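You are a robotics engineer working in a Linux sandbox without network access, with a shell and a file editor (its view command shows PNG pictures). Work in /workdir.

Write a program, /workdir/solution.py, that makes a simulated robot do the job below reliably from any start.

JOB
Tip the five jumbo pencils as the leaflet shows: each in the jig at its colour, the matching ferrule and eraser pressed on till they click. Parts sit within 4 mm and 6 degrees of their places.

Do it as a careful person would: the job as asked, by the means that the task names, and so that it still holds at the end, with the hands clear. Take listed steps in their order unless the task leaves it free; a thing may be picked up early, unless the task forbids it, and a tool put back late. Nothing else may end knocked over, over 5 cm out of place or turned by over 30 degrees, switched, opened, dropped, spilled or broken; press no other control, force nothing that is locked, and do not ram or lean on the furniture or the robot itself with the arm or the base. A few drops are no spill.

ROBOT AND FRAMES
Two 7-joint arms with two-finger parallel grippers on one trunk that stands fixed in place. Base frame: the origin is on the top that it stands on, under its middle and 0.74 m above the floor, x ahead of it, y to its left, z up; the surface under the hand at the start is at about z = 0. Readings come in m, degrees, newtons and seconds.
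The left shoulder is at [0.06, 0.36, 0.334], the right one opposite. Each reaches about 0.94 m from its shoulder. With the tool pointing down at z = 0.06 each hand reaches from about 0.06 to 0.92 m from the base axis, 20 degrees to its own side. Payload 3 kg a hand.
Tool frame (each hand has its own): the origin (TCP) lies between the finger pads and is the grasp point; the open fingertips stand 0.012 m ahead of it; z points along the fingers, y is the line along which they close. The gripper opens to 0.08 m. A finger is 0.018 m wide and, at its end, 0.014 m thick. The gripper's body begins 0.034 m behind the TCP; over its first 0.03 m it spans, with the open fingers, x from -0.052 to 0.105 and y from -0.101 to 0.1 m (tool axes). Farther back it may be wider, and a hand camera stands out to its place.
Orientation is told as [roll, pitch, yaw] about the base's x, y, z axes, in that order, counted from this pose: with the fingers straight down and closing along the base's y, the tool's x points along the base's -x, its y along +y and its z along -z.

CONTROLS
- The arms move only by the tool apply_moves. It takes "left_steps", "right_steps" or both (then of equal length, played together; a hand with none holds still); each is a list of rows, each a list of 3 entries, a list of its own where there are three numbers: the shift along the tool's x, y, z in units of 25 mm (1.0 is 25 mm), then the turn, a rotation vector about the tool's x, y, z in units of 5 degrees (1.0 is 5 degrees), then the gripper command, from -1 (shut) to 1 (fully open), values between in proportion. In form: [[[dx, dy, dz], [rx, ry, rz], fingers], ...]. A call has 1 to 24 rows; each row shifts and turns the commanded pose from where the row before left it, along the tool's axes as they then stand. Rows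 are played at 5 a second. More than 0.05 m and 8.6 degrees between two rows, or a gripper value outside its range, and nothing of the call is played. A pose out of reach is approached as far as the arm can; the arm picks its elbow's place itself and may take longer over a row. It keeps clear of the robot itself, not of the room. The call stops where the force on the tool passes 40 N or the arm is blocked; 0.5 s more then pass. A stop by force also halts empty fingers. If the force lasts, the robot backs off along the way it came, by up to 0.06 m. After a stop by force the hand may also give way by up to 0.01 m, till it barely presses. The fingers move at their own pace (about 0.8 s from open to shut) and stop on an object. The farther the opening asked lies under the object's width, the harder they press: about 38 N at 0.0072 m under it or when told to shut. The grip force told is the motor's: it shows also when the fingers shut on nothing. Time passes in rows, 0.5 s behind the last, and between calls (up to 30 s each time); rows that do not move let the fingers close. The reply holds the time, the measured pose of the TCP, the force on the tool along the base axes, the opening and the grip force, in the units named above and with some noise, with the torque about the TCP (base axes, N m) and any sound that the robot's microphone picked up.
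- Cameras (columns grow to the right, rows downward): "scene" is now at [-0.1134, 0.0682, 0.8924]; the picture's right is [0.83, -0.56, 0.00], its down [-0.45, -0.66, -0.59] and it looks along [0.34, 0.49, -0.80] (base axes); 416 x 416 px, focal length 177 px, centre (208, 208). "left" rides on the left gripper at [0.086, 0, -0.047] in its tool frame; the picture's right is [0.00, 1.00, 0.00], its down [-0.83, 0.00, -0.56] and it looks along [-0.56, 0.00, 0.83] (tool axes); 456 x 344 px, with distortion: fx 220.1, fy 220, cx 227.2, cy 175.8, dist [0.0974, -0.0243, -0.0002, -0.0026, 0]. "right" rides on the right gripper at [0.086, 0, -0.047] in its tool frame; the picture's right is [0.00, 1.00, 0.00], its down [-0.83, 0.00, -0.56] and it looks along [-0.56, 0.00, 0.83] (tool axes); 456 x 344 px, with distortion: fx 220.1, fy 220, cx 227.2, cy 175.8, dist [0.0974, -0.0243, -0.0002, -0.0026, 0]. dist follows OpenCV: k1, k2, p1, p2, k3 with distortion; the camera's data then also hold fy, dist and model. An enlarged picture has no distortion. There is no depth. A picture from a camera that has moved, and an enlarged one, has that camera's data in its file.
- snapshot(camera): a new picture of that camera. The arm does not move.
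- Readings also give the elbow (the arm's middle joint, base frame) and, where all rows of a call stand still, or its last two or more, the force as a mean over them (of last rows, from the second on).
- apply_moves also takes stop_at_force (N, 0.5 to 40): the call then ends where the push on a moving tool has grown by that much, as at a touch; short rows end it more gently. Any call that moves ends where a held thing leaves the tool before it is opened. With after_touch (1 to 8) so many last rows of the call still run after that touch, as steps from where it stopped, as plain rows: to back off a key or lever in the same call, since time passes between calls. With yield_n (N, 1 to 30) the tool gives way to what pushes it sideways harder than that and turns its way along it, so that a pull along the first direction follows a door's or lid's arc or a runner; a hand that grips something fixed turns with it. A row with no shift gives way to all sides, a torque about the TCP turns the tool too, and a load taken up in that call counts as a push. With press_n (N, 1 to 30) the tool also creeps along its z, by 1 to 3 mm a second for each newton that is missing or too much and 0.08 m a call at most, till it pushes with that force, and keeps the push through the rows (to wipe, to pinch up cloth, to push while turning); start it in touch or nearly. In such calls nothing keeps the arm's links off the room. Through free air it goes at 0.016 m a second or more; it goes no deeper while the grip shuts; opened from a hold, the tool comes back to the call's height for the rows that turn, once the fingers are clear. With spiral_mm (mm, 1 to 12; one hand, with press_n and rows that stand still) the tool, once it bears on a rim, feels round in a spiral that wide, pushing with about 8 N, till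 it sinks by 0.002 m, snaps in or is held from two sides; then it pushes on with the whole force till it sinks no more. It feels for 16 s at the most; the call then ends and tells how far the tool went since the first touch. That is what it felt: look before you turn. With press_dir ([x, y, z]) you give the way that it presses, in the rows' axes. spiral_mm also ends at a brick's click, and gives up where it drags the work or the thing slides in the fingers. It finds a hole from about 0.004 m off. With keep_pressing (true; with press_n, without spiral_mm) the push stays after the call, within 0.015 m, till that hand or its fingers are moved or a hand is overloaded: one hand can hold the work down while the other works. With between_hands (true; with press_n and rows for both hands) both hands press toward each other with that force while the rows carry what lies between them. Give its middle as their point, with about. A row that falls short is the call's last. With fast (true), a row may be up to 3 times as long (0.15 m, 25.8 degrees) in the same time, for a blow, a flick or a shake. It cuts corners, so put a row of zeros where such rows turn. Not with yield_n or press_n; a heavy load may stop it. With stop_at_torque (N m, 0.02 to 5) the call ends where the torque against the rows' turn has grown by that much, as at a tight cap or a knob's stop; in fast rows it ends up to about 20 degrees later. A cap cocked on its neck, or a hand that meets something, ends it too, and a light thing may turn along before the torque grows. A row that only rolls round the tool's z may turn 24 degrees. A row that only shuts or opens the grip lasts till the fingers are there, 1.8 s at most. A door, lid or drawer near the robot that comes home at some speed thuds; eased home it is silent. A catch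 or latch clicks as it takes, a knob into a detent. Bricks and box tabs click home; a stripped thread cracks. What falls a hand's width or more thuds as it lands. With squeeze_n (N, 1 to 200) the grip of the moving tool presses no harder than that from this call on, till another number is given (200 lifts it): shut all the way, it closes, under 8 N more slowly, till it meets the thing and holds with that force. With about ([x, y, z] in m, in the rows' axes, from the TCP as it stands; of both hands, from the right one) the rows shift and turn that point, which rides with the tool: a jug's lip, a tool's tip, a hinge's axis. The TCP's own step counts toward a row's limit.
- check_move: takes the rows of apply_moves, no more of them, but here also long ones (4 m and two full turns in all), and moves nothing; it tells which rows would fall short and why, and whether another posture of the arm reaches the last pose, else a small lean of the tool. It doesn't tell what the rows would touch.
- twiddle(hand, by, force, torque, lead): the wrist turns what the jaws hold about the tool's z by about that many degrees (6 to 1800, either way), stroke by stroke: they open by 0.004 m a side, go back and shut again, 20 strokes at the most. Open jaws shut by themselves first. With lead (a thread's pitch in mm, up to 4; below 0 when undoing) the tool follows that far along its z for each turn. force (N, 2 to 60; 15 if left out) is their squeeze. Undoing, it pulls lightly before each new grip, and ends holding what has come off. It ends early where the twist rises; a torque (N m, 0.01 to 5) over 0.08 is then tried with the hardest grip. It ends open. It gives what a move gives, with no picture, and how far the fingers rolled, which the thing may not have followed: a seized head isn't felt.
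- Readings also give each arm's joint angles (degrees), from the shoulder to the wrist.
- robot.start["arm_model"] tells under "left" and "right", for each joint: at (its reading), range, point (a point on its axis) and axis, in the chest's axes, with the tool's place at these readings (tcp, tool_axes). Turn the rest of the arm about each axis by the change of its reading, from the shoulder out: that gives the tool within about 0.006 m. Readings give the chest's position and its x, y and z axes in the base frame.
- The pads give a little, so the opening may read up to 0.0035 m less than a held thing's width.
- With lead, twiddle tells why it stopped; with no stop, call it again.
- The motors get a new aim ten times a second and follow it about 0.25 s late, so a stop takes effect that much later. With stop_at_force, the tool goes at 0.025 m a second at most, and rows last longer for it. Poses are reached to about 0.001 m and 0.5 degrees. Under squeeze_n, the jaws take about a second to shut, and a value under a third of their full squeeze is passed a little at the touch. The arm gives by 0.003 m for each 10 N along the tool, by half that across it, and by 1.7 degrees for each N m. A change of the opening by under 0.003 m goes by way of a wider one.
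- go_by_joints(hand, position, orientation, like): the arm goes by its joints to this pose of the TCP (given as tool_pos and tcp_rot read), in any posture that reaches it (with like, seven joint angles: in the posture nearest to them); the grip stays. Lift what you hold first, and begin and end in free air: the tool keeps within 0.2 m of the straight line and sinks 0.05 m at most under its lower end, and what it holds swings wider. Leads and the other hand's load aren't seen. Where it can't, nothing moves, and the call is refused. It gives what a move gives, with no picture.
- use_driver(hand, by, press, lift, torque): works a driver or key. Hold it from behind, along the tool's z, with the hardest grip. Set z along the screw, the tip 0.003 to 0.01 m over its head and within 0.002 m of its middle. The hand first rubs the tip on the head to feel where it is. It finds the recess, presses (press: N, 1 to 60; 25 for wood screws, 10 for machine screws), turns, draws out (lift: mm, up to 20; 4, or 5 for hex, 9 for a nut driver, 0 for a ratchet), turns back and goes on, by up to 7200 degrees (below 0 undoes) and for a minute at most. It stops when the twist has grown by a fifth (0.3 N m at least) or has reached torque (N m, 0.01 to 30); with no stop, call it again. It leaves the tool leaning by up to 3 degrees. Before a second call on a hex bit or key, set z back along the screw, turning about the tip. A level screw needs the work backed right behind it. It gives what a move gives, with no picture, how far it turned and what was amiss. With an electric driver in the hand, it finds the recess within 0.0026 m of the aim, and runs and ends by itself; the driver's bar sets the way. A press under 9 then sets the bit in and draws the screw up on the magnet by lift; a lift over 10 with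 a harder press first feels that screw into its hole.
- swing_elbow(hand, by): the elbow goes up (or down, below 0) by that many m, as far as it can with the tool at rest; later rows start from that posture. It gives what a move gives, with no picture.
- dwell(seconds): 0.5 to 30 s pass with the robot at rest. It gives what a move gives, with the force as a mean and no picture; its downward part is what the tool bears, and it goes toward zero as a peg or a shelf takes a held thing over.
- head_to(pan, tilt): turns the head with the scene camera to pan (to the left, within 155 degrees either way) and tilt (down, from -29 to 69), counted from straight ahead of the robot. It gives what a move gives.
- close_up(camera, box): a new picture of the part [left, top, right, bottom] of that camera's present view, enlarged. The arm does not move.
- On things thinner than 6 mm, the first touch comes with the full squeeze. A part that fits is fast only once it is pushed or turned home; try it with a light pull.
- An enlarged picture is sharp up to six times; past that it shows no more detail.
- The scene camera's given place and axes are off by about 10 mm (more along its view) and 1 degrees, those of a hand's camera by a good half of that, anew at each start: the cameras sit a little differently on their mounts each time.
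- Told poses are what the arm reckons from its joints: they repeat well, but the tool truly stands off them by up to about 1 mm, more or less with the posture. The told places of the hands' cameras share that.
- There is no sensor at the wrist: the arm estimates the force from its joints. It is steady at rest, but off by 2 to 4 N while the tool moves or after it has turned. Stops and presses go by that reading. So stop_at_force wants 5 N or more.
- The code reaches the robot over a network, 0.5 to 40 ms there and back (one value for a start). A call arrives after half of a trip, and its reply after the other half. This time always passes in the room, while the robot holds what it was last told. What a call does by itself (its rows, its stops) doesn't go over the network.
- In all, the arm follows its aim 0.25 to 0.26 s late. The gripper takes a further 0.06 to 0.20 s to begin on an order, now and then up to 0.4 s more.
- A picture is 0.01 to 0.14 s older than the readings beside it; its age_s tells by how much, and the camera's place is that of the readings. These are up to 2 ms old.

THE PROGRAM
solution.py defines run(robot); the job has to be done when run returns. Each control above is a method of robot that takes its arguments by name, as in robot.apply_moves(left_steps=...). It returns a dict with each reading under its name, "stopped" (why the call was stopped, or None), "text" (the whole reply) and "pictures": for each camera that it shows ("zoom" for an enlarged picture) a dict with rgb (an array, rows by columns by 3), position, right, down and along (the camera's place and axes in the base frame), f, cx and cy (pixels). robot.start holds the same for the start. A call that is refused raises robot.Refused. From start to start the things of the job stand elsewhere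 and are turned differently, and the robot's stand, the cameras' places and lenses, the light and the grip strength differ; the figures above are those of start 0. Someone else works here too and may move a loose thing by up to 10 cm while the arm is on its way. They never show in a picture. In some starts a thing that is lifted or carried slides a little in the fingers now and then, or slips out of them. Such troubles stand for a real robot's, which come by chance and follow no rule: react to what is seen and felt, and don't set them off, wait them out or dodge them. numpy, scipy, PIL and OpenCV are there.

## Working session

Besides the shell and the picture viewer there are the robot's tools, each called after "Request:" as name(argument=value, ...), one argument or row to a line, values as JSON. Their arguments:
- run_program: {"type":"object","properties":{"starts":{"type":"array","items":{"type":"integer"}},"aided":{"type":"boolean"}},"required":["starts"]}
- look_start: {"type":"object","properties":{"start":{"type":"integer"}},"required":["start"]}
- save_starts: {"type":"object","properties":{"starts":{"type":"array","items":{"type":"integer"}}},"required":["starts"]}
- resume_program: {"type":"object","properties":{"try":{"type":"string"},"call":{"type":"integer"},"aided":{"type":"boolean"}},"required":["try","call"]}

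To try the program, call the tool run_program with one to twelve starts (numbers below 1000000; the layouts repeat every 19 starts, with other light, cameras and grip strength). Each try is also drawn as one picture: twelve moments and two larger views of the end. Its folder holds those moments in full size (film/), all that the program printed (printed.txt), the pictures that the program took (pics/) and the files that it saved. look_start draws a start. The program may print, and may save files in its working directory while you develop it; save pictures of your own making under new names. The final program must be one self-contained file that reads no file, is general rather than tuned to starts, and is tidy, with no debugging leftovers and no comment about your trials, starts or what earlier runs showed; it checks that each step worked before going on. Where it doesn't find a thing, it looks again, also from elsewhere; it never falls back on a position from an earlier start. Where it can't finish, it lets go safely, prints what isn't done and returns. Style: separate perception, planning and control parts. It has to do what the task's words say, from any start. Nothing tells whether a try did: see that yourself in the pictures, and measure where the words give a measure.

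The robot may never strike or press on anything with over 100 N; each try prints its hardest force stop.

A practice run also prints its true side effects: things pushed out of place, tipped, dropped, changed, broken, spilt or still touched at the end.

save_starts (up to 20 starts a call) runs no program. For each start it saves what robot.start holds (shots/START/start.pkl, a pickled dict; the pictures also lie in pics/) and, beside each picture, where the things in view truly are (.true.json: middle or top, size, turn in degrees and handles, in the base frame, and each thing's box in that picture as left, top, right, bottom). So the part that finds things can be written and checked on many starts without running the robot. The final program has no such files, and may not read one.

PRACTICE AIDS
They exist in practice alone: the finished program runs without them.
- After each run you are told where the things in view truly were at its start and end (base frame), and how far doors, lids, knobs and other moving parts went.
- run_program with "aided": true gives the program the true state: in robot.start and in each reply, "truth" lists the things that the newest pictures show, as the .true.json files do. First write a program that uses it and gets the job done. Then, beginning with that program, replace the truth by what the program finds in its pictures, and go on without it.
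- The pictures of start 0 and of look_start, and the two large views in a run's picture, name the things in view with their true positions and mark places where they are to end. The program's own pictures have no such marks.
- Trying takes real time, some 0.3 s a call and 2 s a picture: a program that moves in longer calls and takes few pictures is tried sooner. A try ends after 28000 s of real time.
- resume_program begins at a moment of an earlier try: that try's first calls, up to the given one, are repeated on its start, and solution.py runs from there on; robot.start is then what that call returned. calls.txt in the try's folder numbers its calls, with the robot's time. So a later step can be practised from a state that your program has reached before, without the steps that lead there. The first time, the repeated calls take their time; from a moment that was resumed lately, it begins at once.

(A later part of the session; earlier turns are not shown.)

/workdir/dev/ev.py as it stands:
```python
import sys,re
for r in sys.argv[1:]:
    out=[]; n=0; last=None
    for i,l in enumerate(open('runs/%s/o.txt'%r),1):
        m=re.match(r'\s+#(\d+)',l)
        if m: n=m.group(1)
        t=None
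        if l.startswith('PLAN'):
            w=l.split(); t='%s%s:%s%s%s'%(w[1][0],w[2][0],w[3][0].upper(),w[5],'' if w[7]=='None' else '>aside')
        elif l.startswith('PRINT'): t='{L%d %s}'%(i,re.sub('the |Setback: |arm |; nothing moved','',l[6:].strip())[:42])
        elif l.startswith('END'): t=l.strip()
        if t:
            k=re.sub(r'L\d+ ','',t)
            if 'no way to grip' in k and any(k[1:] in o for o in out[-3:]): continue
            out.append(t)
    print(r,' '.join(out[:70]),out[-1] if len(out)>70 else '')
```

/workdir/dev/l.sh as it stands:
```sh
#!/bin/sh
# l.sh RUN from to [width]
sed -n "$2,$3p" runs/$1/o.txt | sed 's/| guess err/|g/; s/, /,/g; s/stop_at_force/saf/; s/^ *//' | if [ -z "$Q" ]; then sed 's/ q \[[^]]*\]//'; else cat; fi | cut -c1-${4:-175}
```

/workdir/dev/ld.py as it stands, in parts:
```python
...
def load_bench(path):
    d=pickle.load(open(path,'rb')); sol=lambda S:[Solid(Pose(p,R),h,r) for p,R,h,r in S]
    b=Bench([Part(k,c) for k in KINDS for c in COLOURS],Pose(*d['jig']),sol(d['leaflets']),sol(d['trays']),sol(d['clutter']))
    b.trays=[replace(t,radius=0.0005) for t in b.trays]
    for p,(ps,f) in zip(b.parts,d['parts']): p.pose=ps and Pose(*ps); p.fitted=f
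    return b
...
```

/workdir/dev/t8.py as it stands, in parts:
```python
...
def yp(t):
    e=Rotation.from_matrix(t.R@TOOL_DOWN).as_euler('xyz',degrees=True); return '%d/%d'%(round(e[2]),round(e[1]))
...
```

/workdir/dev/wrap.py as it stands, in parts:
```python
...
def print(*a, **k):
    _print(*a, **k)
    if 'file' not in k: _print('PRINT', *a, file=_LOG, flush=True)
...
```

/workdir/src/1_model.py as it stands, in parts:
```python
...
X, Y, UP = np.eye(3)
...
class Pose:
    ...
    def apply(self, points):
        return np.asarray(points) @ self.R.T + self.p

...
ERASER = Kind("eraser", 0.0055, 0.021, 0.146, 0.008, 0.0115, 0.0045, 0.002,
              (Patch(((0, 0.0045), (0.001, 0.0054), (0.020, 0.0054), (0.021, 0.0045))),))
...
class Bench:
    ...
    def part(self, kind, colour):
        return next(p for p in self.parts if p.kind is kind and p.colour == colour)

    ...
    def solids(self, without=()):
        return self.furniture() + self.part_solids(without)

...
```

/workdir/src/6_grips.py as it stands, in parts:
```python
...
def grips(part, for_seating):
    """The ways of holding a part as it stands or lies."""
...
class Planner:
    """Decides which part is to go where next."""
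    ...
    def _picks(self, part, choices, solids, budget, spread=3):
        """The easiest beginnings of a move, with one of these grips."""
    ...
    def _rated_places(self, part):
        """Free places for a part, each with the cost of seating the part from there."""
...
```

Request:
run_program(
  starts=[74,75,34,57,62,23,46,60],
  aided=true,
)

```text
start 74: the program ran to its end; ended at 1162 s after 992 calls; force stops 0; side effects: none; picture: runs/031_start74/film.png
truly, at the start (base frame, m): jumbo pencil middle [0.383, 0.213, 0.077], turned -96.0 degrees; jumbo pencil middle [0.258, 0.226, 0.077], turned -71.0 degrees; jumbo pencil middle [0.425, 0.208, 0.077], turned -46.0 degrees; jumbo pencil middle [0.299, 0.221, 0.077], turned -21.0 degrees; jumbo pencil middle [0.341, 0.217, 0.077], turned 4.0 degrees; leaflet middle [0.587, 0.077, 0.133], turned -92.0 degrees; jumbo pencil block middle [0.341, 0.217, 0.016], turned -96.0 degrees; rusty cutter middle [0.39, -0.42, 0.021], turned -90.0 degrees; tip board middle [0.305, -0.255, 0.006], turned -90.0 degrees; rusty cutter middle [0.39, -0.48, 0.021], turned -90.0 degrees; leaflet middle [0.609, -0.62, 0.133], turned -90.0 degrees
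truly, at the end (base frame, m): jumbo pencil middle [0.305, 0.066, 0.075], turned -126.0 degrees; jumbo pencil middle [0.305, 0.018, 0.075], turned -160.0 degrees; jumbo pencil middle [0.306, -0.03, 0.075], turned -53.0 degrees; jumbo pencil middle [0.305, -0.079, 0.075], turned -90.0 degrees; jumbo pencil middle [0.305, -0.127, 0.075], turned -26.0 degrees; new cutter middle [0.27, -0.48, 0.033], turned -90.0 degrees; new cutter middle [0.27, -0.42, 0.033], turned -90.0 degrees
Setback: the right arm does not reach down
Setback: the right arm does not reach down
Trying again: the purple ferrule did not go home
Setback: the right arm does not reach down
All five pencils stand in the jig with their ferrules and erasers clicked on.

start 75: the program ran to its end; ended at 954 s after 862 calls; force stops 0; side effects: none; picture: runs/031_start75/film.png
truly, at the start (base frame, m): jumbo pencil middle [0.4, 0.147, 0.077], turned -107.0 degrees; jumbo pencil middle [0.28, 0.184, 0.077], turned -82.0 degrees; jumbo pencil middle [0.441, 0.134, 0.077], turned -57.0 degrees; jumbo pencil middle [0.32, 0.172, 0.077], turned -32.0 degrees; jumbo pencil middle [0.36, 0.159, 0.077], turned -7.0 degrees; ferrule middle [0.441, -0.135, 0.009], turned -148.0 degrees; leaflet middle [0.605, 0.027, 0.133], turned -88.0 degrees; jumbo pencil block middle [0.36, 0.159, 0.016], turned -107.0 degrees; tip board middle [0.405, -0.298, 0.006], turned -89.0 degrees; leaflet middle [0.609, -0.67, 0.133], turned -90.0 degrees
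truly, at the end (base frame, m): jumbo pencil middle [0.306, 0.016, 0.075], turned -179.0 degrees; jumbo pencil middle [0.305, -0.032, 0.075], turned 20.0 degrees; jumbo pencil middle [0.305, -0.08, 0.075], turned -38.0 degrees; jumbo pencil middle [0.306, -0.128, 0.075], turned -121.0 degrees; jumbo pencil middle [0.305, -0.176, 0.075], turned -80.0 degrees; new cutter middle [0.27, -0.53, 0.033], turned -90.0 degrees; new cutter middle [0.27, -0.47, 0.033], turned -90.0 degrees; rusty cutter middle [0.39, -0.53, 0.021], turned -90.0 degrees
All five pencils stand in the jig with their ferrules and erasers clicked on.

start 34: the program ran to its end; ended at 986 s after 892 calls; force stops 0; side effects: none; picture: runs/031_start34/film.png
truly, at the start (base frame, m): jumbo pencil middle [0.136, 0.166, 0.077], turned -34.0 degrees; jumbo pencil middle [0.172, 0.188, 0.077], turned 16.0 degrees; jumbo pencil middle [0.209, 0.209, 0.077], turned 41.0 degrees; leaflet middle [0.564, 0.14, 0.133], turned -89.0 degrees; tip board middle [0.255, -0.205, 0.006], turned -90.0 degrees
truly, at the end (base frame, m): 
Setback: the left arm fell short
All five pencils stand in the jig with their ferrules and erasers clicked on.

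start 57: the program ran to its end; ended at 1260 s after 1208 calls; force stops 0; side effects: none; picture: runs/031_start57/film.png
truly, at the start (base frame, m): jumbo pencil middle [0.213, 0.697, 0.077], turned -83.0 degrees; jumbo pencil middle [0.088, 0.681, 0.077], turned -58.0 degrees; jumbo pencil middle [0.255, 0.702, 0.077], turned -33.0 degrees; jumbo pencil middle [0.13, 0.686, 0.077], turned -8.0 degrees; jumbo pencil middle [0.171, 0.692, 0.077], turned 17.0 degrees; ferrule middle [0.376, 0.428, 0.009], turned -179.0 degrees; eraser plug middle [0.428, 0.467, 0.011], turned -176.0 degrees; eraser plug middle [0.225, 0.453, 0.011], turned 116.0 degrees; jumbo pencil block middle [0.171, 0.692, 0.016], turned -83.0 degrees; leaflet middle [0.609, -0.12, 0.133], turned -90.0 degrees; rusty cutter middle [0.39, 0.08, 0.021], turned -90.0 degrees; rusty cutter middle [0.39, 0.02, 0.021], turned -90.0 degrees; new cutter middle [0.27, 0.08, 0.033], turned -90.0 degrees; new cutter middle [0.27, 0.02, 0.033], turned -90.0 degrees; cutter board middle [0.27, 0.05, 0.012], turned -90.0 degrees
truly, at the end (base frame, m): jumbo pencil middle [0.305, 0.565, 0.075], turned -79.0 degrees; jumbo pencil middle [0.306, 0.518, 0.075], turned 122.0 degrees; jumbo pencil middle [0.306, 0.47, 0.075], turned -19.0 degrees; jumbo pencil middle [0.304, 0.422, 0.075], turned -179.0 degrees; jumbo pencil middle [0.305, 0.374, 0.075], turned -30.0 degrees; ferrule middle [0.306, 0.518, 0.145], turned -127.0 degrees; eraser plug middle [0.306, 0.518, 0.156], turned -86.0 degrees; eraser plug middle [0.306, 0.47, 0.156], turned 165.0 degrees; new cutter middle [0.27, 0.02, 0.033], turned -90.0 degrees; new cutter middle [0.27, 0.08, 0.033], turned -90.0 degrees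; rusty cutter middle [0.39, 0.02, 0.021], turned -90.0 degrees; cutter board middle [0.27, 0.05, 0.012], turned -90.0 degrees; rusty cutter middle [0.39, 0.08, 0.021], turned -90.0 degrees; tip board middle [0.305, 0.245, 0.006], turned -90.0 degrees; leaflet middle [0.609, -0.12, 0.133], turned -90.0 degrees; bell housing middle [0.4, -0.27, 0.034], turned -90.0 degrees
Setback: the left arm stopped: stopped (left hand): the held thing left the tool; the commanded pose is now the measured one
Setback: the blue eraser is not where it was
Setback: the left arm stopped: stopped in row 11 (left hand): the force on the tool changed by as much as was asked; the commanded pose now lies on the row's line, as far along as the tool got
Setback: there is no way to grip the blue eraser
CRASH ^^^^^^^^^^^^^^^^^^^^^^^^^
  File "solution.py", line 2205, in _la
    if _LAST['looks'] > 8 or max(self.setbacks.values(), default=0) > 3: raise RuntimeError('dev abort')
                                                                         ^^^^^^^^^^^^^^^^^^^^^^^^^^^^^^^
RuntimeError: dev abort

start 62: the program ran to its end; ended at 1811 s after 1767 calls; force stops 0; side effects: none; picture: runs/031_start62/film.png
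truly, at the start (base frame, m): jumbo pencil middle [0.201, 0.196, 0.077], turned -43.0 degrees; leaflet middle [0.584, 0.057, 0.133], turned -89.0 degrees; tip board middle [0.298, -0.291, 0.006], turned -71.0 degrees; jumbo pencil block middle [0.279, 0.227, 0.016], turned -68.0 degrees; leaflet middle [0.609, -0.62, 0.133], turned -90.0 degrees; cutter board middle [0.27, -0.45, 0.012], turned -90.0 degrees
truly, at the end (base frame, m): eraser plug middle [0.537, 0.314, 0.011], turned 63.0 degrees; leaflet middle [0.584, 0.057, 0.133], turned -89.0 degrees; jumbo pencil block middle [0.279, 0.227, 0.016], turned -68.0 degrees; new cutter middle [0.27, -0.48, 0.033], turned -90.0 degrees; new cutter middle [0.27, -0.42, 0.033], turned -90.0 degrees
Setback: the purple ferrule is not where it was
Trying again: the yellow pencil did not go home
Setback: the left arm stopped: stopped in row 2 (left hand): the held thing left the tool; the commanded pose is now the measured one
Setback: the right arm stopped: stopped (right hand): the held thing left the tool; the commanded pose is now the measured one
Trying again: the yellow eraser did not go home
Trying again: the red eraser did not go home
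Setback: the left arm stopped: stopped in row 10 (left hand): the held thing left the tool; the commanded pose is now the measured one
Setback: the left arm stopped: stopped (left hand): the held thing left the tool; the commanded pose is now the measured one
Setback: the left arm stopped: stopped in row 9 (left hand): the held thing left the tool; the commanded pose is now the measured one
CRASH ^^^^^^^^^^^^^^^^^^^^^^^^^
  File "solution.py", line 2205, in _la
    if _LAST['looks'] > 8 or max(self.setbacks.values(), default=0) > 3: raise RuntimeError('dev abort')
                                                                         ^^^^^^^^^^^^^^^^^^^^^^^^^^^^^^^
RuntimeError: dev abort

start 23: the program ran to its end; ended at 940 s after 864 calls; force stops 0; side effects: none; picture: runs/031_start23/film.png
truly, at the start (base frame, m): jumbo pencil middle [0.232, 0.19, 0.077], turned -55.0 degrees; jumbo pencil middle [0.128, 0.118, 0.077], turned -30.0 degrees; jumbo pencil middle [0.266, 0.213, 0.077], turned -5.0 degrees; jumbo pencil middle [0.162, 0.142, 0.077], turned 20.0 degrees; jumbo pencil middle [0.197, 0.166, 0.077], turned 45.0 degrees; eraser plug middle [0.479, -0.368, 0.011], turned -145.0 degrees; leaflet middle [0.526, -0.023, 0.133], turned -89.0 degrees; rusty cutter middle [0.39, -0.47, 0.021], turned -90.0 degrees; rusty cutter middle [0.39, -0.53, 0.021], turned -90.0 degrees; new cutter middle [0.27, -0.47, 0.033], turned -90.0 degrees; new cutter middle [0.27, -0.53, 0.033], turned -90.0 degrees; leaflet middle [0.609, -0.67, 0.133], turned -90.0 degrees; cutter board middle [0.27, -0.5, 0.012], turned -90.0 degrees; tip board middle [0.305, -0.305, 0.006], turned -90.0 degrees
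truly, at the end (base frame, m): jumbo pencil middle [0.305, 0.016, 0.075], turned -21.0 degrees; jumbo pencil middle [0.305, -0.033, 0.075], turned -22.0 degrees; jumbo pencil middle [0.305, -0.08, 0.075], turned 100.0 degrees; jumbo pencil middle [0.305, -0.128, 0.075], turned -159.0 degrees; jumbo pencil middle [0.305, -0.176, 0.075], turned 111.0 degrees; new cutter middle [0.27, -0.53, 0.033], turned -90.0 degrees; new cutter middle [0.27, -0.47, 0.033], turned -90.0 degrees; rusty cutter middle [0.39, -0.53, 0.021], turned -90.0 degrees
All five pencils stand in the jig with their ferrules and erasers clicked on.

start 46: the program ran to its end; ended at 983 s after 882 calls; force stops 0; side effects: none; picture: runs/031_start46/film.png
truly, at the start (base frame, m): jumbo pencil middle [0.345, 0.154, 0.077], turned -64.0 degrees; jumbo pencil middle [0.232, 0.098, 0.077], turned -39.0 degrees; jumbo pencil middle [0.27, 0.117, 0.077], turned 11.0 degrees; jumbo pencil middle [0.307, 0.135, 0.077], turned 36.0 degrees; eraser plug middle [0.448, -0.16, 0.011], turned -25.0 degrees; ferrule middle [0.476, -0.209, 0.009], turned 151.0 degrees; ferrule middle [0.378, -0.351, 0.017], turned -95.0 degrees; eraser plug middle [0.519, -0.428, 0.011], turned -164.0 degrees; ferrule middle [0.42, -0.355, 0.017], turned -95.0 degrees; tip board middle [0.376, -0.373, 0.006], turned -95.0 degrees; rusty cutter middle [0.39, -0.52, 0.021], turned -90.0 degrees; leaflet middle [0.605, -0.13, 0.133], turned -89.0 degrees; rusty cutter middle [0.39, -0.58, 0.021], turned -90.0 degrees; cutter board middle [0.27, -0.55, 0.012], turned -90.0 degrees; new cutter middle [0.27, -0.58, 0.033], turned -90.0 degrees; jumbo pencil block middle [0.307, 0.135, 0.016],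 turned -64.0 degrees
truly, at the end (base frame, m): jumbo pencil middle [0.305, -0.034, 0.075], turned -165.0 degrees; jumbo pencil middle [0.306, -0.178, 0.075], turned -61.0 degrees; jumbo pencil middle [0.305, -0.226, 0.075], turned 144.0 degrees; new cutter middle [0.27, -0.58, 0.033], turned -90.0 degrees; new cutter middle [0.27, -0.52, 0.033], turned -90.0 degrees; rusty cutter middle [0.39, -0.58, 0.021], turned -90.0 degrees; rusty cutter middle [0.39, -0.52, 0.021], turned -90.0 degrees
All five pencils stand in the jig with their ferrules and erasers clicked on.

start 60: the program ran to its end; ended at 1243 s after 1084 calls; force stops 0; side effects: none; picture: runs/031_start60/film.png
truly, at the start (base frame, m): jumbo pencil middle [0.351, 0.281, 0.077], turned -89.0 degrees; jumbo pencil middle [0.225, 0.278, 0.077], turned -64.0 degrees; jumbo pencil middle [0.393, 0.282, 0.077], turned -39.0 degrees; jumbo pencil middle [0.267, 0.279, 0.077], turned -14.0 degrees; ferrule middle [0.594, -0.122, 0.009], turned 50.0 degrees; leaflet middle [0.569, 0.16, 0.133], turned -97.0 degrees; jumbo pencil block middle [0.309, 0.28, 0.016], turned -89.0 degrees; leaflet middle [0.609, -0.52, 0.133], turned -90.0 degrees
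truly, at the end (base frame, m): bell housing middle [0.4, -0.67, 0.034], turned -90.0 degrees
Trying again: the blue pencil did not go home
Setback: the blue ferrule is not where it was
Setback: the right arm does not reach down
Setback: the right arm does not reach down
Setback: the right arm does not reach down
Setback: the right arm fell short
Setback: the right arm does not reach down
Setback: the right arm does not reach down
Setback: the right arm does not reach down
All five pencils stand in the jig with their ferrules and erasers clicked on.
```

```bash
cd /workdir; python dev/ev.py 031_start57 031_start62 031_start60 031_start74 031_start34; grep -h END runs/031*/o.txt; cat dev/bm.py
```

```text
031_start57 gf:L4.7>aside re:L6.3>aside rf:L6.5>aside {L194 left stopped: stopped (left hand): held th} ge:L4.8>aside rp:L1.7 yp:L3.1 gp:L2.8 bp:L3.2 pp:L2.7 yf:L4.5 gf:L3.3 bf:L6.9 pf:R6.4 pf:L4.2>aside pf:L5.0 rf:L4.2 re:L1.8 ye:L3.5 ge:L3.0 be:L5.4 {L836 blue eraser is not where it was} pe:R3.9 be:L7.1>aside {L927 left stopped: stopped in row 11 (left hand} {L956 there is no way to grip blue eraser} {L975 CRASH ^^^^^^^^^^^^^^^^^^^^^^^^^} END real 2130 cpu 357 sim 1260.2 
031_start62 gf:L2.7>aside pf:L5.0>aside {L149 purple ferrule is not where it was} rp:R1.0 yp:R3.7 {L268 Trying again: yellow pencil did not go hom} gp:R0.7 bp:R1.7 pp:R1.2 rf:L2.6 {L414 left stopped: stopped in row 2 (left hand)} yf:L1.6 gf:L3.8 bf:L2.8 rf:L2.8 pf:L4.5 re:R1.9 {L676 right stopped: stopped (right hand): held } ye:L2.0 {L762 Trying again: yellow eraser did not go hom} ge:L2.5 be:L6.0 pe:R5.9 re:L6.5>aside re:L5.3 {L978 Trying again: red eraser did not go home} re:L6.1>aside {L1036 left stopped: stopped in row 10 (left hand} re:L1.8 re:L6.0>aside re:L5.5 re:L6.0>aside {L1229 left stopped: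 stopped (left hand): held th} re:L7.1 re:L6.7>aside {L1346 left stopped: stopped in row 9 (left hand)} {L1365 CRASH ^^^^^^^^^^^^^^^^^^^^^^^^^} END real 2845 cpu 340 sim 1810.9 
031_start60 rp:R1.5 yp:R5.2 gp:L0.8 bp:R2.7 {L267 Trying again: blue pencil did not go home} pp:R0.8 rf:L3.7 yf:R2.7 gf:L1.6 bf:R5.9 {L467 blue ferrule is not where it was} pf:L3.5 bf:R15.1>aside {L552 right does not reach down} bf:R8.1>aside {L560 right does not reach down} bf:R10.5>aside {L568 right does not reach down} bf:R12.7>aside {L578 right fell short} bf:R15.8>aside {L588 right does not reach down} bf:R16.2>aside {L595 right does not reach down} bf:R20.6>aside {L602 right does not reach down} bf:R23.0>aside bf:L1.6 re:R1.7 ye:L3.7 ge:R1.9 be:L6.5 pe:L2.8 {L921 All five pencils stand in jig with their f} END real 2025 cpu 245 sim 1243.2 
031_start74 bf:R8.9>aside {L126 right does not reach down} bf:R12.2>aside {L133 right does not reach down} ye:R13.6>aside rp:L0.8 yp:R0.8 gp:L0.6 bp:R1.0 pp:L1.0 rf:R5.7 yf:L2.4 gf:L4.2 pf:L5.5 {L546 Trying again: purple ferrule did not go ho} bf:R19.3 {L577 right does not reach down} bf:R11.4>aside bf:L2.0 re:L4.3 ye:R1.4 ge:L2.2 be:L2.0 pe:L2.0 {L896 All five pencils stand in jig with their f} END real 1759 cpu 169 sim 1162.3 
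031_start34 gf:L2.5>aside pe:L11.6>aside {L140 left fell short} pe:R15.4>aside rp:R1.3 yp:R2.4 gp:R0.7 bp:L4.2 pp:R1.6 rf:L4.0 yf:L4.5 gf:R4.6 bf:R4.4 pf:L4.3 re:L2.0 ye:L1.8 ge:L4.5 be:R1.3 pe:R1.8 {L791 All five pencils stand in jig with their f} END real 1557 cpu 141 sim 985.8 
END real 1627 cpu 150 sim 939.9
END real 1557 cpu 141 sim 985.8
END real 1595 cpu 140 sim 983.5
END real 2130 cpu 357 sim 1260.2
END real 2025 cpu 245 sim 1243.2
END real 2845 cpu 340 sim 1810.9
END real 1759 cpu 169 sim 1162.3
END real 1574 cpu 143 sim 954.0
# bench maps: RUN:benchN ...
exec(open('dev/ld.py').read())
ims=[]
for a in sys.argv[1:]:
    r,n=a.split(':'); V=survey_of('runs/'+r,int(n))
    b=load_bench('runs/%s/bench%s.pkl'%(r,n)); ims.append(draw_bench(V,b)); print(a,TopView(V)._corner)
show(ims,2,1.2)
```

```bash
cd /workdir && dev/l.sh 031_start57 828 838; grep -n BENCH runs/031_start57/o.txt | sed 's/BENCH.*; ge/ge/' ; dev/l.sh 031_start57 905 931 200; python dev/t9.py 031_start57:3:be 031_start57:4:be; rm -f pics/m.png; python dev/bm.py 031_start57:3 031_start57:4
```

```text
#921 go l 1051.4 [0.178,0.1287,0.2162] [0.0,24.8,-60.2] F [0.3,-1.6,-1.0] 0.0259 {'dq': 1.6}  
#922 ap l 1052.1 [0.1782,0.1288,0.2161] [-0.1,24.9,-60.2] F [0.5,-2.0,-0.4] 0.0259   
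fit v134 n1 blue eraser  match 0.96 moved [-0.8,0.3,-0.3] err [2.0,0.1,-0.6] tilt 0.0/0 |g [2.8,-0.2,-0.5] tilt 0.0/0
fit v134 n1 blue eraser  match 0.96 moved [-0.8,0.3,-0.3] err [2.0,0.1,-0.6] tilt 0.0/0 |g [2.8,-0.2,-0.5] tilt 0.0/0
#925 ap l 1054.6 [0.1796,0.1276,0.0561] [-0.1,25.0,-59.8] F [0.5,-1.8,-0.8] 0.0259   
#926 ap l 1055.5 [0.1795,0.1277,0.0561] [-0.1,25.0,-59.8] F [0.3,-1.5,-1.0] 0.0259   
fit v135 n1 blue eraser  match 0.00 moved [0.0,0.0,0.0] err [-229.8,-281.3,-145.5] tilt 0.0/0 |g [-229.8,-281.3,-145.5] tilt 0.0/0
!! MISHAP in pick the blue eraser is not where it was
PRINT Setback: the blue eraser is not where it was
> look_again cpu 203
#928 ap l 1057.5 [0.1797,0.1278,0.0859] [0.0,25.0,-59.7] F [-0.8,-0.7,-0.6] 0.0259 {'saf': 20}  
106:ge [0.224, 0.455, 0.01]; be [0.178, 0.13, 0.01]; pe [0.322, 0.153, 0.01] seated 0
218:ge [0.224, 0.455, 0.01]; be [0.177, 0.13, 0.01]; pe [0.322, 0.153, 0.01] seated 0
864:ge [0.304, 0.472, 0.155]; be [0.177, 0.199, 0.006]L; pe [0.322, 0.153, 0.01] seated 13
955:ge [0.304, 0.472, 0.155]; be [0.177, 0.199, 0.006]L; pe [0.304, 0.374, 0.156] seated 14
fit v151 n1 purple eraser  match 0.96 moved [0.2,0.7,0.1] err [-0.5,0.3,0.0] tilt 0.0/0 |g [-0.7,-0.4,0.2] tilt 0.0/0
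fit v151 n1 purple eraser  match 0.96 moved [0.2,0.7,0.1] err [-0.5,0.3,0.0] tilt 0.0/0 |g [-0.7,-0.4,0.2] tilt 0.0/0
#1078 ap r 1166.9 [0.3051,0.3739,0.2155] [0.4,-24.7,130.0] F [-0.3,-2.9,-1.3] 0.0255   
PLAN blue eraser left cost 7.1 place [0.4095,0.8121,0.0055]  cpu 58.2
> pick left blue eraser cpu 288
#1079 go r 1198.2 [0.3048,0.374,0.4159] [0.3,-24.9,130.3] F [-1.1,-1.0,-0.3] 0.0255 {'dq': 0.3}  
#1080 go r 1200.9 [0.5888,-0.1617,0.4911] [-2.3,-3.5,49.7] F [-0.8,-1.5,-1.6] 0.0255 {'dq': 8.8}  
#1081 go r 1203.8 [0.3,-0.5603,0.4572] [0.0,0.1,-39.8] F [1.4,1.6,-2.8] 0.0255 {'dq': 0.1}  
#1082 ap r 1204.5 [0.3,-0.5603,0.4573] [0.0,0.1,-39.8] F [1.8,1.4,-2.8] 0.0255   
#1083 go l 1206.1 [0.3767,0.402,0.3691] [5.4,13.9,-0.3] F [-0.4,-2.6,-1.9] 0.0259 {'dq': 0.6}  
#1084 go l 1207.7 [0.3356,0.2351,0.2846] [6.5,28.2,-42.0] F [0.2,-0.8,-1.1] 0.0259 {'dq': 0.6}  
#1085 go l 1209.2 [0.2097,0.1389,0.2118] [-0.1,41.7,-87.9] F [-0.6,0.1,2.1] 0.0259 {'dq': 0.1}  
#1086 ap l 1210.0 [0.2097,0.1384,0.2117] [0.0,41.7,-88.0] F [-1.3,-0.7,1.4] 0.0259   
fit v152 n1 blue eraser  match 0.99 moved [-0.7,1.1,-0.4] err [1.4,-0.3,0.3] tilt 90.2/90 |g [2.2,-1.4,0.5] tilt 90.7/90
fit v152 n1 blue eraser  match 0.99 moved [-0.7,1.1,-0.4] err [1.4,-0.3,0.3] tilt 90.2/90 |g [2.2,-1.4,0.5] tilt 90.7/90
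#1089 ap l 1212.5 [0.1747,0.1904,0.0479] [-0.2,41.7,-88.1] F [0.0,-0.7,0.9] 0.0259   
#1090 ap l 1213.4 [0.1746,0.1904,0.048] [-0.2,41.6,-88.1] F [0.0,-0.9,0.4] 0.0259   
fit v153 n1 blue eraser  match 1.00 moved [-0.5,-0.5,-0.1] err [1.0,-0.8,0.3] tilt 90.3/90 |g [1.4,-0.3,0.5] tilt 90.2/90
fit v153 n2 blue eraser  match 0.95 moved [-0.4,-0.2,0.1] err [1.2,-0.6,0.2] tilt 90.3/90 |g [1.4,-0.3,0.5] tilt 90.2/90
#1092 ap l 1214.4 [0.1745,0.1903,0.0479] [0.2,42.0,-88.3] F [0.8,-0.5,1.0] 0.0259   
#1093 ap l 1217.2 [0.175,0.1899,0.0204] [0.2,42.0,-88.3] F [-3.2,-0.4,-0.2] 0.0259 {'saf': 9} stopped in row 11 (left hand): the force on the tool changed by as much as was asked; the commanded pose n
!! MISHAP in pick the left arm stopped: stopped in row 11 (left hand): the force on the tool changed by as much as was asked; the commanded pose now lies on the row's line,as far along as the tool got
PRINT Setback: the left arm stopped: stopped in row 11 (left hand): the force on the tool changed by as much as was asked; the commanded pose now lies on the row's line,as far along as the tool got
> look_again cpu 288
#1094 ap l 1219.1 [0.1751,0.1901,0.0507] [0.3,42.0,-88.3] F [3.0,-0.6,-2.3] 0.0259 {'saf': 20}  
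#1095 ap l 1221.6 [0.2096,0.138,0.2117] [-0.2,41.8,-88.2] F [2.4,0.8,-2.5] 0.0259   
> survey cpu 288
[0.1766 0.1992 0.0055] [-0.04  1.   -0.01] near: [('tray', 0.019, 0.012)]
  floor 1.6 [-0.009 -0.029  0.012] [  0.  12. -98.] LR
  floor 1.6 [-0.009 -0.029  0.012] [  0.  12. -98.] LR
  floor 1.6 [ 0.009 -0.018  0.012] [  0.  -0. -88.] LR
  floor 1.5 [ 0.009 -0.029  0.012] [  0. -27. -98.] 
  floor 1.5 [ 0.009 -0.029  0.012] [  0. -12. -98.] L
  floor 1.5 [ 0.009 -0.029  0.012] [  0.  -0. -98.] LR
  floor 1.5 [ 0.009 -0.029  0.012] [  0.  -0. -98.] LR
  floor 1.5 [-0.009 -0.032  0.012] [   0.   12. -118.] LR
[0.1766 0.1992 0.0055] [-0.02  1.   -0.01] near: [('tray', 0.019, 0.012)]
  floor 1.6 [-0.009 -0.029  0.012] [  0.  12. -99.] LR
  floor 1.6 [-0.009 -0.029  0.012] [  0.  12. -99.] LR
  floor 1.5 [ 0.009 -0.028  0.012] [  0.  -0. -89.] LR
  floor 1.5 [ 0.009 -0.029  0.012] [  0. -27. -99.] 
  floor 1.5 [ 0.009 -0.029  0.012] [  0. -12. -99.] L
  floor 1.5 [ 0.009 -0.029  0.012] [  0.  -0. -99.] LR
  floor 1.5 [ 0.009 -0.029  0.012] [  0.  -0. -99.] LR
  floor 1.5 [-0.009 -0.032  0.012] [   0.   12. -119.] LR
031_start57:3 [-0.08       -0.27982862]
031_start57:4 [-0.08    -0.27992]
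```

View /workdir/pics/m.png

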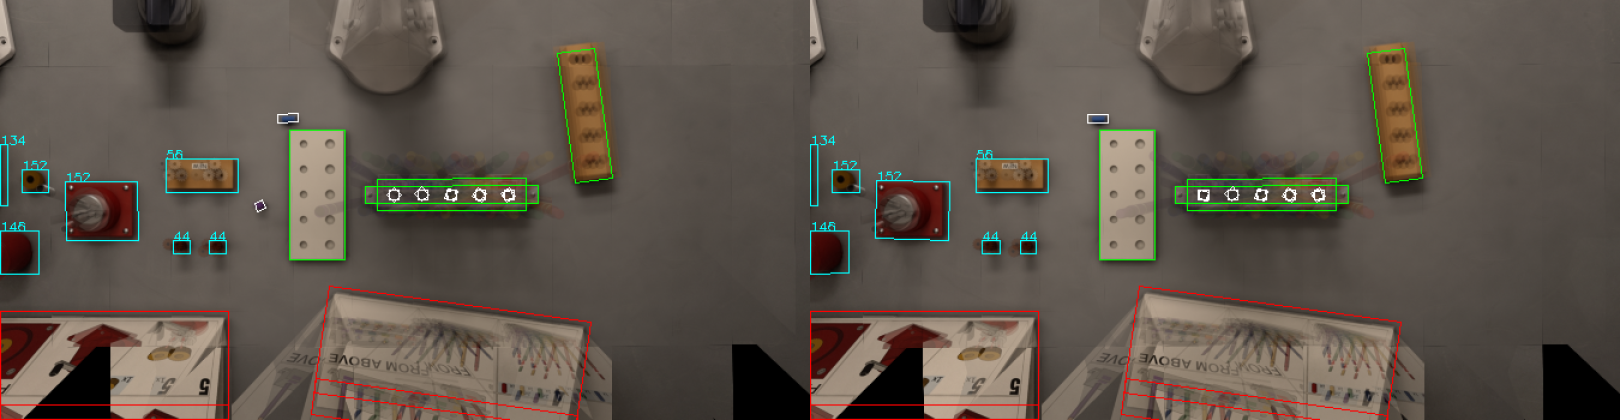

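```bash
cd /workdir && cat > /tmp/t4.py <<'E'
exec(open('dev/t8.py').read().split("for s in sys.argv")[0])
b=load_bench('runs/031_start57/bench4.pkl')
p=b.part(ERASER,'blue'); P=Planner(b,M); t=time.time()
pk=P._picks(p,grips(p,False),b.solids([p]),np.inf); print([(m.side[0],yp(m.descent.tool),round(float(m.cost),1)) for m in pk],time.time()-t); c=P._rated_places(p); 
d={}
for k,v in c.items(): key=tuple(k.apply(UP*0.0105)[:2].round(2).tolist()); d[key]=min(d.get(key,99),round(float(v),1))
print(d,time.time()-t)
E
python /tmp/t4.py
```

```text
[('r', '-89/0', 5.9), ('r', '-99/12', 6.4), ('r', '1/27', 6.6), ('r', '-9/27', 6.7), ('r', '1/27', 6.7), ('r', '-89/12', 6.8), ('r', '1/27', 6.9), ('r', '-9/12', 7.2), ('r', '91/-12', 7.2), ('r', '-9/27', 7.3), ('r', '-9/12', 7.4), ('r', '1/12', 7.6), ('r', '1/12', 7.8), ('r', '1/12', 8.1)] 3.957911491394043
{(0.42, 0.81): 5.0, (0.3, 0.87): 4.8, (0.2, 0.87): 4.7, (0.4, 0.71): 4.7, (0.18, 0.45): 99, (0.18, 0.55): 7.4, (0.42, 0.49): 99, (0.42, 0.61): 5.9, (0.18, 0.35): 99} 7.472845554351807
```

```bash
cd /workdir && grep -n "PLAN red\|heard\|MISS red\|press_n" runs/031_start62/o.txt | sed 's/ q \[[^]]*\]//; s/stopped in row.*got//; s/, /,/g' | cut -c1-150 | sed -n '3,70p'
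```

```text
393:PLAN red ferrule left cost 2.6 place None  cpu 1.9
487:   #737 ap l 732.7 [0.3049,0.0166,0.154] [-0.1,-0.7,-100.0] F [1.0,-0.1,4.5] 0.0128 {'stop_at_force': 7}  ['heard: snap']
526:   #769 ap l 777.1 [0.3104,-0.039,0.1518] [-0.3,-41.2,120.5] F [-1.0,-0.5,8.8] 0.0126 {'press_n': 9}  ['heard: snap']
565:   #801 ap l 817.9 [0.3053,-0.08,0.1565] [-0.2,-25.2,100.0] F [0.2,-0.6,9.0] 0.0128 {'press_n': 9}  ['heard: snap']
571:PLAN red ferrule left cost 2.8 place None  cpu 2.2
605:   #834 ap l 864.8 [0.3047,0.0649,0.1544] [0.1,-0.3,-90.1] F [0.5,2.2,8.9] 0.0128 {'press_n': 9}  ['heard: snap']
645:   #867 ap l 910.6 [0.3047,-0.1274,0.1553] [0.4,-12.3,-109.9] F [-2.0,2.2,9.3] 0.0128 {'press_n': 9}  ['heard: snap']
651:PLAN red eraser right cost 1.9 place None  cpu 0.8
673:   #889 go r 941.1 [0.3053,0.0677,0.2154] [0.2,11.9,80.2] F [-0.3,2.2,-2.5] 0.0 {'dq': 5.5} stopped (right hand): the held thing left the tool; th
776:   #1066 ap l 1094.1 [0.3052,0.0183,0.168] [0.0,-0.1,-120.2] F [-0.6,1.5,1.3] 0.0096 {'stop_at_force': 7}  ['heard: snap']
814:   #1097 ap l 1135.1 [0.3042,-0.0308,0.1698] [-0.2,12.0,120.1] F [0.4,0.2,7.6] 0.0096 {'press_n': 9}  ['heard: snap']
851:   #1127 ap l 1173.2 [0.3053,-0.081,0.1724] [-0.3,37.2,-70.2] F [-1.0,-1.5,3.4] 0.0092 {'stop_at_force': 7}  ['heard: snap']
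892:   #1160 ap r 1214.2 [0.3045,-0.1232,0.1735] [-0.3,50.5,49.8] F [-1.0,0.2,1.2] 0.0094 {'stop_at_force': 7} "]
898:PLAN red eraser left cost 6.5 place [0.2695,0.4297,0.0055] askew cpu 7.0
931:PLAN red eraser left cost 5.3 place None  cpu 0.6
963:MISS red eraser [0.4,2.9,0.0] pitch 63
993:   #1244 ap l 1335.8 [0.316,0.0637,0.1669] [0.3,-62.8,169.9] F [0.0,-0.8,8.5] 0.0094 {'press_n': 9}  
1002:   #1251 ap l 1348.5 [0.3111,0.0646,0.1787] [0.2,-62.9,170.0] F [0.6,-0.3,14.3] 0.0 {'press_n': 15}  
1005:PLAN red eraser left cost 6.1 place [0.2852,0.4206,0.0055]  cpu 4.9
1031:   #1275 ap l 1382.6 [0.3942,0.4592,0.0538] [0.0,48.2,120.1] F [-1.3,-3.3,-7.7] 0.0  stopped in row 10 (left hand): the held thing left the tool;
1070:PLAN red eraser left cost 1.8 place None  cpu 2.6
1107:   #1450 ap l 1500.5 [0.3041,0.0644,0.1686] [0.2,11.9,-100.3] F [-0.1,2.6,7.0] 0.0096 {'press_n': 9}  
1116:   #1457 ap l 1513.4 [0.3061,0.0707,0.1789] [0.3,11.6,-100.3] F [1.9,1.3,14.5] 0.0 {'press_n': 15}  
1119:PLAN red eraser left cost 6.0 place [0.2852,0.4206,0.0055]  cpu 4.7
1153:PLAN red eraser left cost 5.5 place None  cpu 0.5
1188:   #1517 ap l 1599.5 [0.3139,0.0706,0.1671] [0.1,62.7,30.0] F [-1.2,-0.2,6.7] 0.0094 {'press_n': 9}  
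1197:   #1524 ap l 1612.0 [0.31,0.069,0.1779] [0.0,62.9,29.9] F [-2.4,-0.6,14.2] 0.0 {'press_n': 15}  
1200:PLAN red eraser left cost 6.0 place [0.2852,0.4206,0.0055]  cpu 4.5
1226:   #1547 go l 1647.9 [0.4084,0.4231,0.2224] [-8.8,43.4,-102.7] F [-0.7,1.9,-1.0] 0.0 {'dq': 12.6} stopped (left hand): the held thing left the to
1264:PLAN red eraser left cost 7.1 place None  cpu 0.5
1303:   #1733 ap l 1763.0 [0.314,0.0709,0.1679] [0.1,71.3,30.2] F [0.1,-0.8,8.1] 0.0092 {'press_n': 9}  
1312:   #1740 ap l 1775.4 [0.312,0.0698,0.1776] [-0.3,71.6,29.8] F [-0.2,0.0,14.4] 0.0 {'press_n': 15}  
1315:PLAN red eraser left cost 6.7 place [0.2852,0.4206,0.0055]  cpu 4.9
1341:   #1764 ap l 1805.6 [0.5022,0.4249,0.1043] [-0.1,-18.4,90.0] F [-0.4,2.2,-2.5] 0.0  stopped in row 9 (left hand): the held thing left the tool; 
```

```bash
cd /workdir && grep BENCH runs/031_start62/o.txt | grep -o "rf [^;]*\|re [^;]*" | tr '\n' ' '; echo; dev/l.sh 031_start62 407 413 130; echo; dev/l.sh 031_start62 1096 1188 150 | grep -v " go \|edge off"
```

```text
rf [0.185, -0.079, 0.009] re [0.41, -0.052, 0.011] rf [0.184, -0.079, 0.009] re [0.409, -0.052, 0.011] rf [0.188, -0.082, 0.009] re [0.409, -0.052, 0.011] rf [0.305, 0.065, 0.144] re [0.353, 0.024, 0.006]L rf [0.305, 0.065, 0.145] re [0.33, 0.572, 0.01] rf [0.305, 0.065, 0.145] re [0.582, 0.419, 0.006]L 
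#579 ap l 601.1 [0.183,-0.0773,0.0503] [-0.1,12.0,149.8] F [3.3,2.0,4.6] 0.0258   
#580 ap l 604.0 [0.1821,-0.0771,0.0195] [-0.1,12.0,149.8] F [-1.5,-0.1,-0.7] 0.0258 {'saf': 9}  
edge off [-0.5,0.2,-0.4] was [0.4,-0.0,30.4]
#581 ap l 605.7 [0.1821,-0.077,0.0195] [0.3,12.3,149.9] F [-1.2,0.0,-0.6] 0.0128   
#582 ap l 607.6 [0.1822,-0.077,0.0496] [0.3,12.3,149.9] F [0.6,-0.5,-0.6] 0.0 {'saf': 20}  
#583 ap l 608.4 [0.1826,-0.0778,0.0521] [0.4,12.4,149.8] F [0.1,-1.6,-0.4] 0.0  stopped in row 2 (left hand): the held thing left 
!! MISHAP in pick the left arm stopped: stopped in row 2 (left hand): the held thing left the tool; the commanded pose is now the 

#1441 ap l 1488.6 [0.3046,0.0651,0.2091] [-0.1,12.4,-99.9] F [0.6,1.6,2.0] 0.0096   
#1442 ap l 1489.7 [0.2764,0.0507,0.2083] [-0.1,12.4,-99.9] F [0.4,1.2,3.1] 0.0096   
fit v179 n1 red ferrule  match 0.92 moved [0.5,-0.2,0.1] err [-0.5,0.0,-0.0] tilt 0.0/0 |g [-1.0,0.2,-0.0] tilt 0.0/0
fit v179 n1 red ferrule  match 0.92 moved [0.5,-0.2,0.1] err [-0.5,0.0,-0.0] tilt 0.0/0 |g [-1.0,0.2,-0.0] tilt 0.0/0
#1444 ap l 1491.1 [0.3254,0.0408,0.2093] [0.0,12.4,-99.9] F [1.7,0.4,2.6] 0.0096   
fit v180 n1 red ferrule  match 0.99 moved [-0.1,0.5,0.0] err [-0.5,0.5,-0.1] tilt 0.0/0 |g [-0.5,0.0,-0.0] tilt 0.0/0
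fit v180 n2 red ferrule  match 0.94 moved [-0.3,0.2,0.3] err [-0.7,0.3,-0.4] tilt 0.0/0 |g [-0.5,0.0,-0.0] tilt 0.0/0
fit v181 n1 red eraser HELD match 0.94 moved [0.1,-0.2,0.1] err [-0.5,0.8,-0.5] tilt 0.2/180 |g [-0.5,1.0,-0.5] tilt 0.1/180
#1447 ap l 1492.4 [0.3046,0.0655,0.2084] [0.0,12.0,-100.3] F [0.3,1.4,3.1] 0.0096   
#1448 ap l 1494.9 [0.3037,0.0654,0.1826] [0.1,12.0,-100.3] F [0.1,-1.2,-0.6] 0.0096 {'saf': 9}  
#1449 ap l 1497.6 [0.304,0.0653,0.1693] [0.1,12.0,-100.3] F [0.9,1.2,-0.1] 0.0096 {'saf': 7}  
#1450 ap l 1500.5 [0.3041,0.0644,0.1686] [0.2,11.9,-100.3] F [-0.1,2.6,7.0] 0.0096 {'press_n': 9}  
#1451 ap l 1502.7 [0.3041,0.0643,0.1691] [0.1,12.0,-100.3] F [1.3,1.3,0.3] 0.0256   
#1452 ap l 1504.7 [0.3036,0.0653,0.1954] [0.1,12.0,-100.3] F [-0.6,1.0,-0.2] 0.0256 {'saf': 20}  
fit v182 n1 red eraser  match 0.91 moved [0.2,0.1,0.1] err [-0.5,0.3,0.1] tilt 0.0/180 |g [-0.7,0.3,0.1] tilt 0.0/180
fit v182 n1 red eraser  match 0.91 moved [0.2,0.1,0.1] err [-0.5,0.3,0.1] tilt 0.0/180 |g [-0.7,0.3,0.1] tilt 0.0/180
#1454 ap l 1506.5 [0.3035,0.0652,0.1953] [0.1,12.0,-100.3] F [-0.5,1.1,0.1] 0.0   
#1455 ap l 1508.2 [0.3058,0.0721,0.1845] [0.1,12.0,-100.3] F [-1.1,-2.0,-0.6] 0.0 {'saf': 9}  
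#1456 ap l 1510.5 [0.3064,0.0717,0.18] [0.1,11.9,-100.3] F [0.9,0.5,2.3] 0.0 {'saf': 7} stopped in row 9 (left hand): the force on the tool changed by
#1457 ap l 1513.4 [0.3061,0.0707,0.1789] [0.3,11.6,-100.3] F [1.9,1.3,14.5] 0.0 {'press_n': 15}  
#1458 ap l 1515.3 [0.3052,0.0724,0.2029] [0.2,12.0,-100.3] F [-1.2,-1.8,-0.1] 0.0 {'saf': 20}  
#1459 ap l 1516.2 [0.3044,0.0634,0.2142] [0.0,12.5,-99.9] F [-1.1,-0.4,0.8] 0.0   
PLAN red eraser left cost 6.0 place [0.2852,0.4206,0.0055]  cpu 4.7
#1460 ap l 1522.6 [0.3045,0.0635,0.2141] [0.1,12.5,-99.9] F [-1.6,-0.6,0.7] 0.026   
> pick left red eraser cpu 300
#1463 ap l 1528.1 [0.3111,0.0561,0.2132] [0.0,-42.0,120.0] F [-1.1,-2.4,1.3] 0.026   
fit v183 n1 red eraser  match 0.96 moved [0.5,0.4,0.1] err [0.9,0.4,-0.3] tilt 0.0/180 |g [0.6,0.0,0.1] tilt 0.0/180
fit v183 n1 red eraser  match 0.96 moved [0.5,0.4,0.1] err [0.9,0.4,-0.3] tilt 0.0/180 |g [0.6,0.0,0.1] tilt 0.0/180
#1466 ap l 1529.2 [0.3087,0.0571,0.1955] [0.0,-42.1,120.0] F [-1.2,-2.9,1.6] 0.026   
#1467 ap l 1530.3 [0.3304,0.0699,0.1955] [0.1,-42.0,120.0] F [-2.3,-2.6,1.9] 0.026   
fit v184 n1 red eraser  match 0.96 moved [-0.1,-0.1,0.1] err [0.7,0.4,-0.3] tilt 0.0/180 |g [0.9,0.4,-0.3] tilt 0.0/180
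fit v184 n2 red eraser  match 0.96 moved [-0.1,-0.0,0.2] err [0.6,0.4,-0.4] tilt 0.0/180 |g [0.9,0.4,-0.3] tilt 0.0/180
#1469 ap l 1531.7 [0.2873,0.0442,0.1953] [0.0,-42.0,120.0] F [-1.7,-1.6,1.1] 0.026   
fit v185 n1 red eraser  match 0.96 moved [-0.0,0.2,0.2] err [0.5,0.6,-0.5] tilt 0.0/180 |g [0.6,0.4,-0.4] tilt 0.0/180
fit v185 n3 red eraser  match 0.96 moved [-0.3,0.1,0.4] err [0.2,0.5,-0.5] tilt 0.0/180 |g [0.6,0.4,-0.4] tilt 0.0/180
#1471 ap l 1532.9 [0.3092,0.0575,0.1952] [0.1,-42.0,120.0] F [-2.4,-2.8,1.0] 0.026   
#1472 ap l 1535.6 [0.3094,0.0568,0.1655] [0.0,-42.0,120.0] F [0.8,-1.7,0.5] 0.026 {'saf': 9}  
#1473 ap l 1537.3 [0.3094,0.0568,0.1655] [0.0,-42.0,120.0] F [0.8,-1.5,0.7] 0.0096   
#1474 ap l 1539.3 [0.309,0.0572,0.1967] [0.0,-42.0,120.0] F [1.4,2.9,-1.4] 0.0096 {'saf': 20}  
#1475 ap l 1540.2 [0.3107,0.056,0.2123] [0.0,-42.0,120.0] F [0.5,1.9,-0.4] 0.0096   
fit v186 n1 red eraser HELD match 1.00 moved [0.2,-0.1,0.2] err [0.0,0.1,-0.8] tilt 0.1/180 |g [0.0,0.1,-0.5] tilt 0.1/180
> set_down left cpu 300
#1479 ap l 1545.9 [0.4004,0.4393,0.2138] [0.2,48.2,-89.9] F [0.6,1.6,-1.4] 0.0096   
fit v187 n1 red eraser HELD match 1.00 moved [0.0,-0.1,0.0] err [-0.8,0.6,-0.6] tilt 90.2/90 |g [-0.8,0.7,-0.6] tilt 90.2/90
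#1482 ap l 1548.5 [0.3982,0.4397,0.0504] [-0.5,47.8,-90.2] F [0.0,3.5,-2.4] 0.0096   
#1483 ap l 1553.8 [0.3978,0.4397,0.0164] [-0.5,47.9,-90.2] F [0.6,0.3,1.4] 0.0096 {'saf': 7}  
#1484 ap l 1555.3 [0.3978,0.4397,0.0164] [-0.5,47.9,-90.2] F [0.4,0.2,1.4] 0.0256   
#1485 ap l 1557.1 [0.3977,0.4399,0.0462] [-0.5,47.8,-90.2] F [-1.4,-0.2,-0.9] 0.0256 {'saf': 20}  
fit v188 n1 red eraser  match 0.98 moved [-0.3,-0.1,-0.3] err [-0.3,0.5,0.2] tilt 90.5/90 |g [0.1,0.6,0.2] tilt 89.9/90
fit v188 n1 red eraser  match 0.98 moved [-0.3,-0.1,-0.3] err [-0.3,0.5,0.2] tilt 90.5/90 |g [0.1,0.6,0.2] tilt 89.9/90
#1487 ap l 1559.7 [0.4002,0.4396,0.2148] [0.2,48.1,-90.0] F [0.2,-0.5,-1.4] 0.0256   
PLAN red eraser left cost 5.5 place None  cpu 0.5
> pick left red eraser cpu 301
#1491 ap l 1566.1 [0.3986,0.4573,0.2118] [0.1,-26.9,-89.5] F [-1.4,-1.3,-0.4] 0.0256   
fit v189 n1 red eraser  match 0.97 moved [-0.7,-0.1,0.3] err [-1.0,0.4,0.6] tilt 90.3/90 |g [-0.3,0.5,0.5] tilt 90.5/90
fit v189 n1 red eraser  match 0.97 moved [-0.7,-0.1,0.3] err [-1.0,0.4,0.6] tilt 90.3/90 |g [-0.3,0.5,0.5] tilt 90.5/90
#1494 ap l 1568.8 [0.3971,0.4585,0.0468] [-0.1,-26.6,-89.9] F [-0.5,-1.5,1.2] 0.0256   
#1495 ap l 1569.7 [0.3971,0.4586,0.0468] [-0.1,-26.6,-89.9] F [-0.1,-1.8,1.9] 0.0256   
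fit v190 n1 red eraser  match 0.96 moved [0.2,0.3,0.7] err [-1.1,0.7,-0.1] tilt 90.8/90 |g [-1.0,0.4,0.6] tilt 90.3/90
fit v190 n2 red eraser  match 0.96 moved [0.0,0.1,0.9] err [-1.4,0.5,-0.2] tilt 90.6/90 |g [-1.0,0.4,0.6] tilt 90.3/90
#1497 ap l 1570.7 [0.3973,0.457,0.0455] [-0.1,-26.6,-89.9] F [0.0,-1.5,0.2] 0.0256   
#1498 ap l 1573.5 [0.398,0.4566,0.0171] [-0.1,-26.6,-89.9] F [-1.1,0.5,0.5] 0.0256 {'saf': 9}  
#1499 ap l 1575.0 [0.398,0.4566,0.017] [-0.1,-26.6,-89.9] F [-1.5,0.4,0.5] 0.0094   
#1500 ap l 1576.9 [0.3975,0.4566,0.0461] [-0.1,-26.6,-89.9] F [1.9,-0.9,-0.2] 0.0094 {'saf': 20}  
#1501 ap l 1579.4 [0.3983,0.4572,0.2131] [0.3,-27.1,-89.4] F [1.0,-0.3,-0.6] 0.0094   
fit v191 n1 red eraser HELD match 0.91 moved [0.1,-0.2,0.1] err [-1.7,0.6,-0.4] tilt 89.9/90 |g [-1.8,0.9,-0.3] tilt 89.9/90
> mount left cpu 301
#1506 ap l 1586.7 [0.315,0.0709,0.2121] [-0.7,62.7,29.2] F [-1.2,-2.3,-5.0] 0.0094   
#1508 ap l 1587.6 [0.314,0.0719,0.2023] [0.8,63.0,31.0] F [-0.6,-1.1,-4.6] 0.0094   
#1509 ap l 1588.7 [0.3522,0.0657,0.2024] [0.8,63.0,31.0] F [0.3,-3.3,-3.5] 0.0094   
fit v192 n1 red ferrule  match 0.96 moved [0.2,-0.2,0.3] err [0.8,-1.1,0.0] tilt 0.0/0 |g [0.5,-0.9,-0.0] tilt 0.0/0
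fit v192 n1 red ferrule  match 0.96 moved [0.2,-0.2,0.3] err [0.8,-1.1,0.0] tilt 0.0/0 |g [0.5,-0.9,-0.0] tilt 0.0/0
#1511 ap l 1590.1 [0.3281,0.1082,0.2022] [0.8,63.0,30.9] F [0.4,-3.4,-4.3] 0.0094   
fit v193 n1 red ferrule  match 0.99 moved [0.1,0.3,0.1] err [0.9,-0.8,0.0] tilt 0.0/0 |g [0.8,-1.1,0.0] tilt 0.0/0
fit v193 n2 red ferrule  match 0.99 moved [-0.2,0.2,0.3] err [1.0,-1.0,-0.3] tilt 0.0/0 |g [0.8,-1.1,0.0] tilt 0.0/0
fit v194 n1 red eraser HELD match 1.00 moved [0.1,0.0,0.2] err [1.1,-0.9,-0.0] tilt 0.6/1 |g [0.9,-1.0,-0.1] tilt 0.4/1
#1514 ap l 1591.4 [0.3134,0.072,0.2019] [0.3,62.6,30.2] F [-0.3,-1.7,-4.7] 0.0094   
#1515 ap l 1593.9 [0.3149,0.0711,0.1778] [0.3,62.6,30.2] F [0.5,-0.2,1.2] 0.0094 {'saf': 9}  
#1516 ap l 1596.6 [0.3142,0.0709,0.1675] [0.3,62.6,30.1] F [-0.1,-0.5,2.9] 0.0094 {'saf': 7} stopped in row 11 (left hand): the force on the tool chan
#1517 ap l 1599.5 [0.3139,0.0706,0.1671] [0.1,62.7,30.0] F [-1.2,-0.2,6.7] 0.0094 {'press_n': 9}  
```

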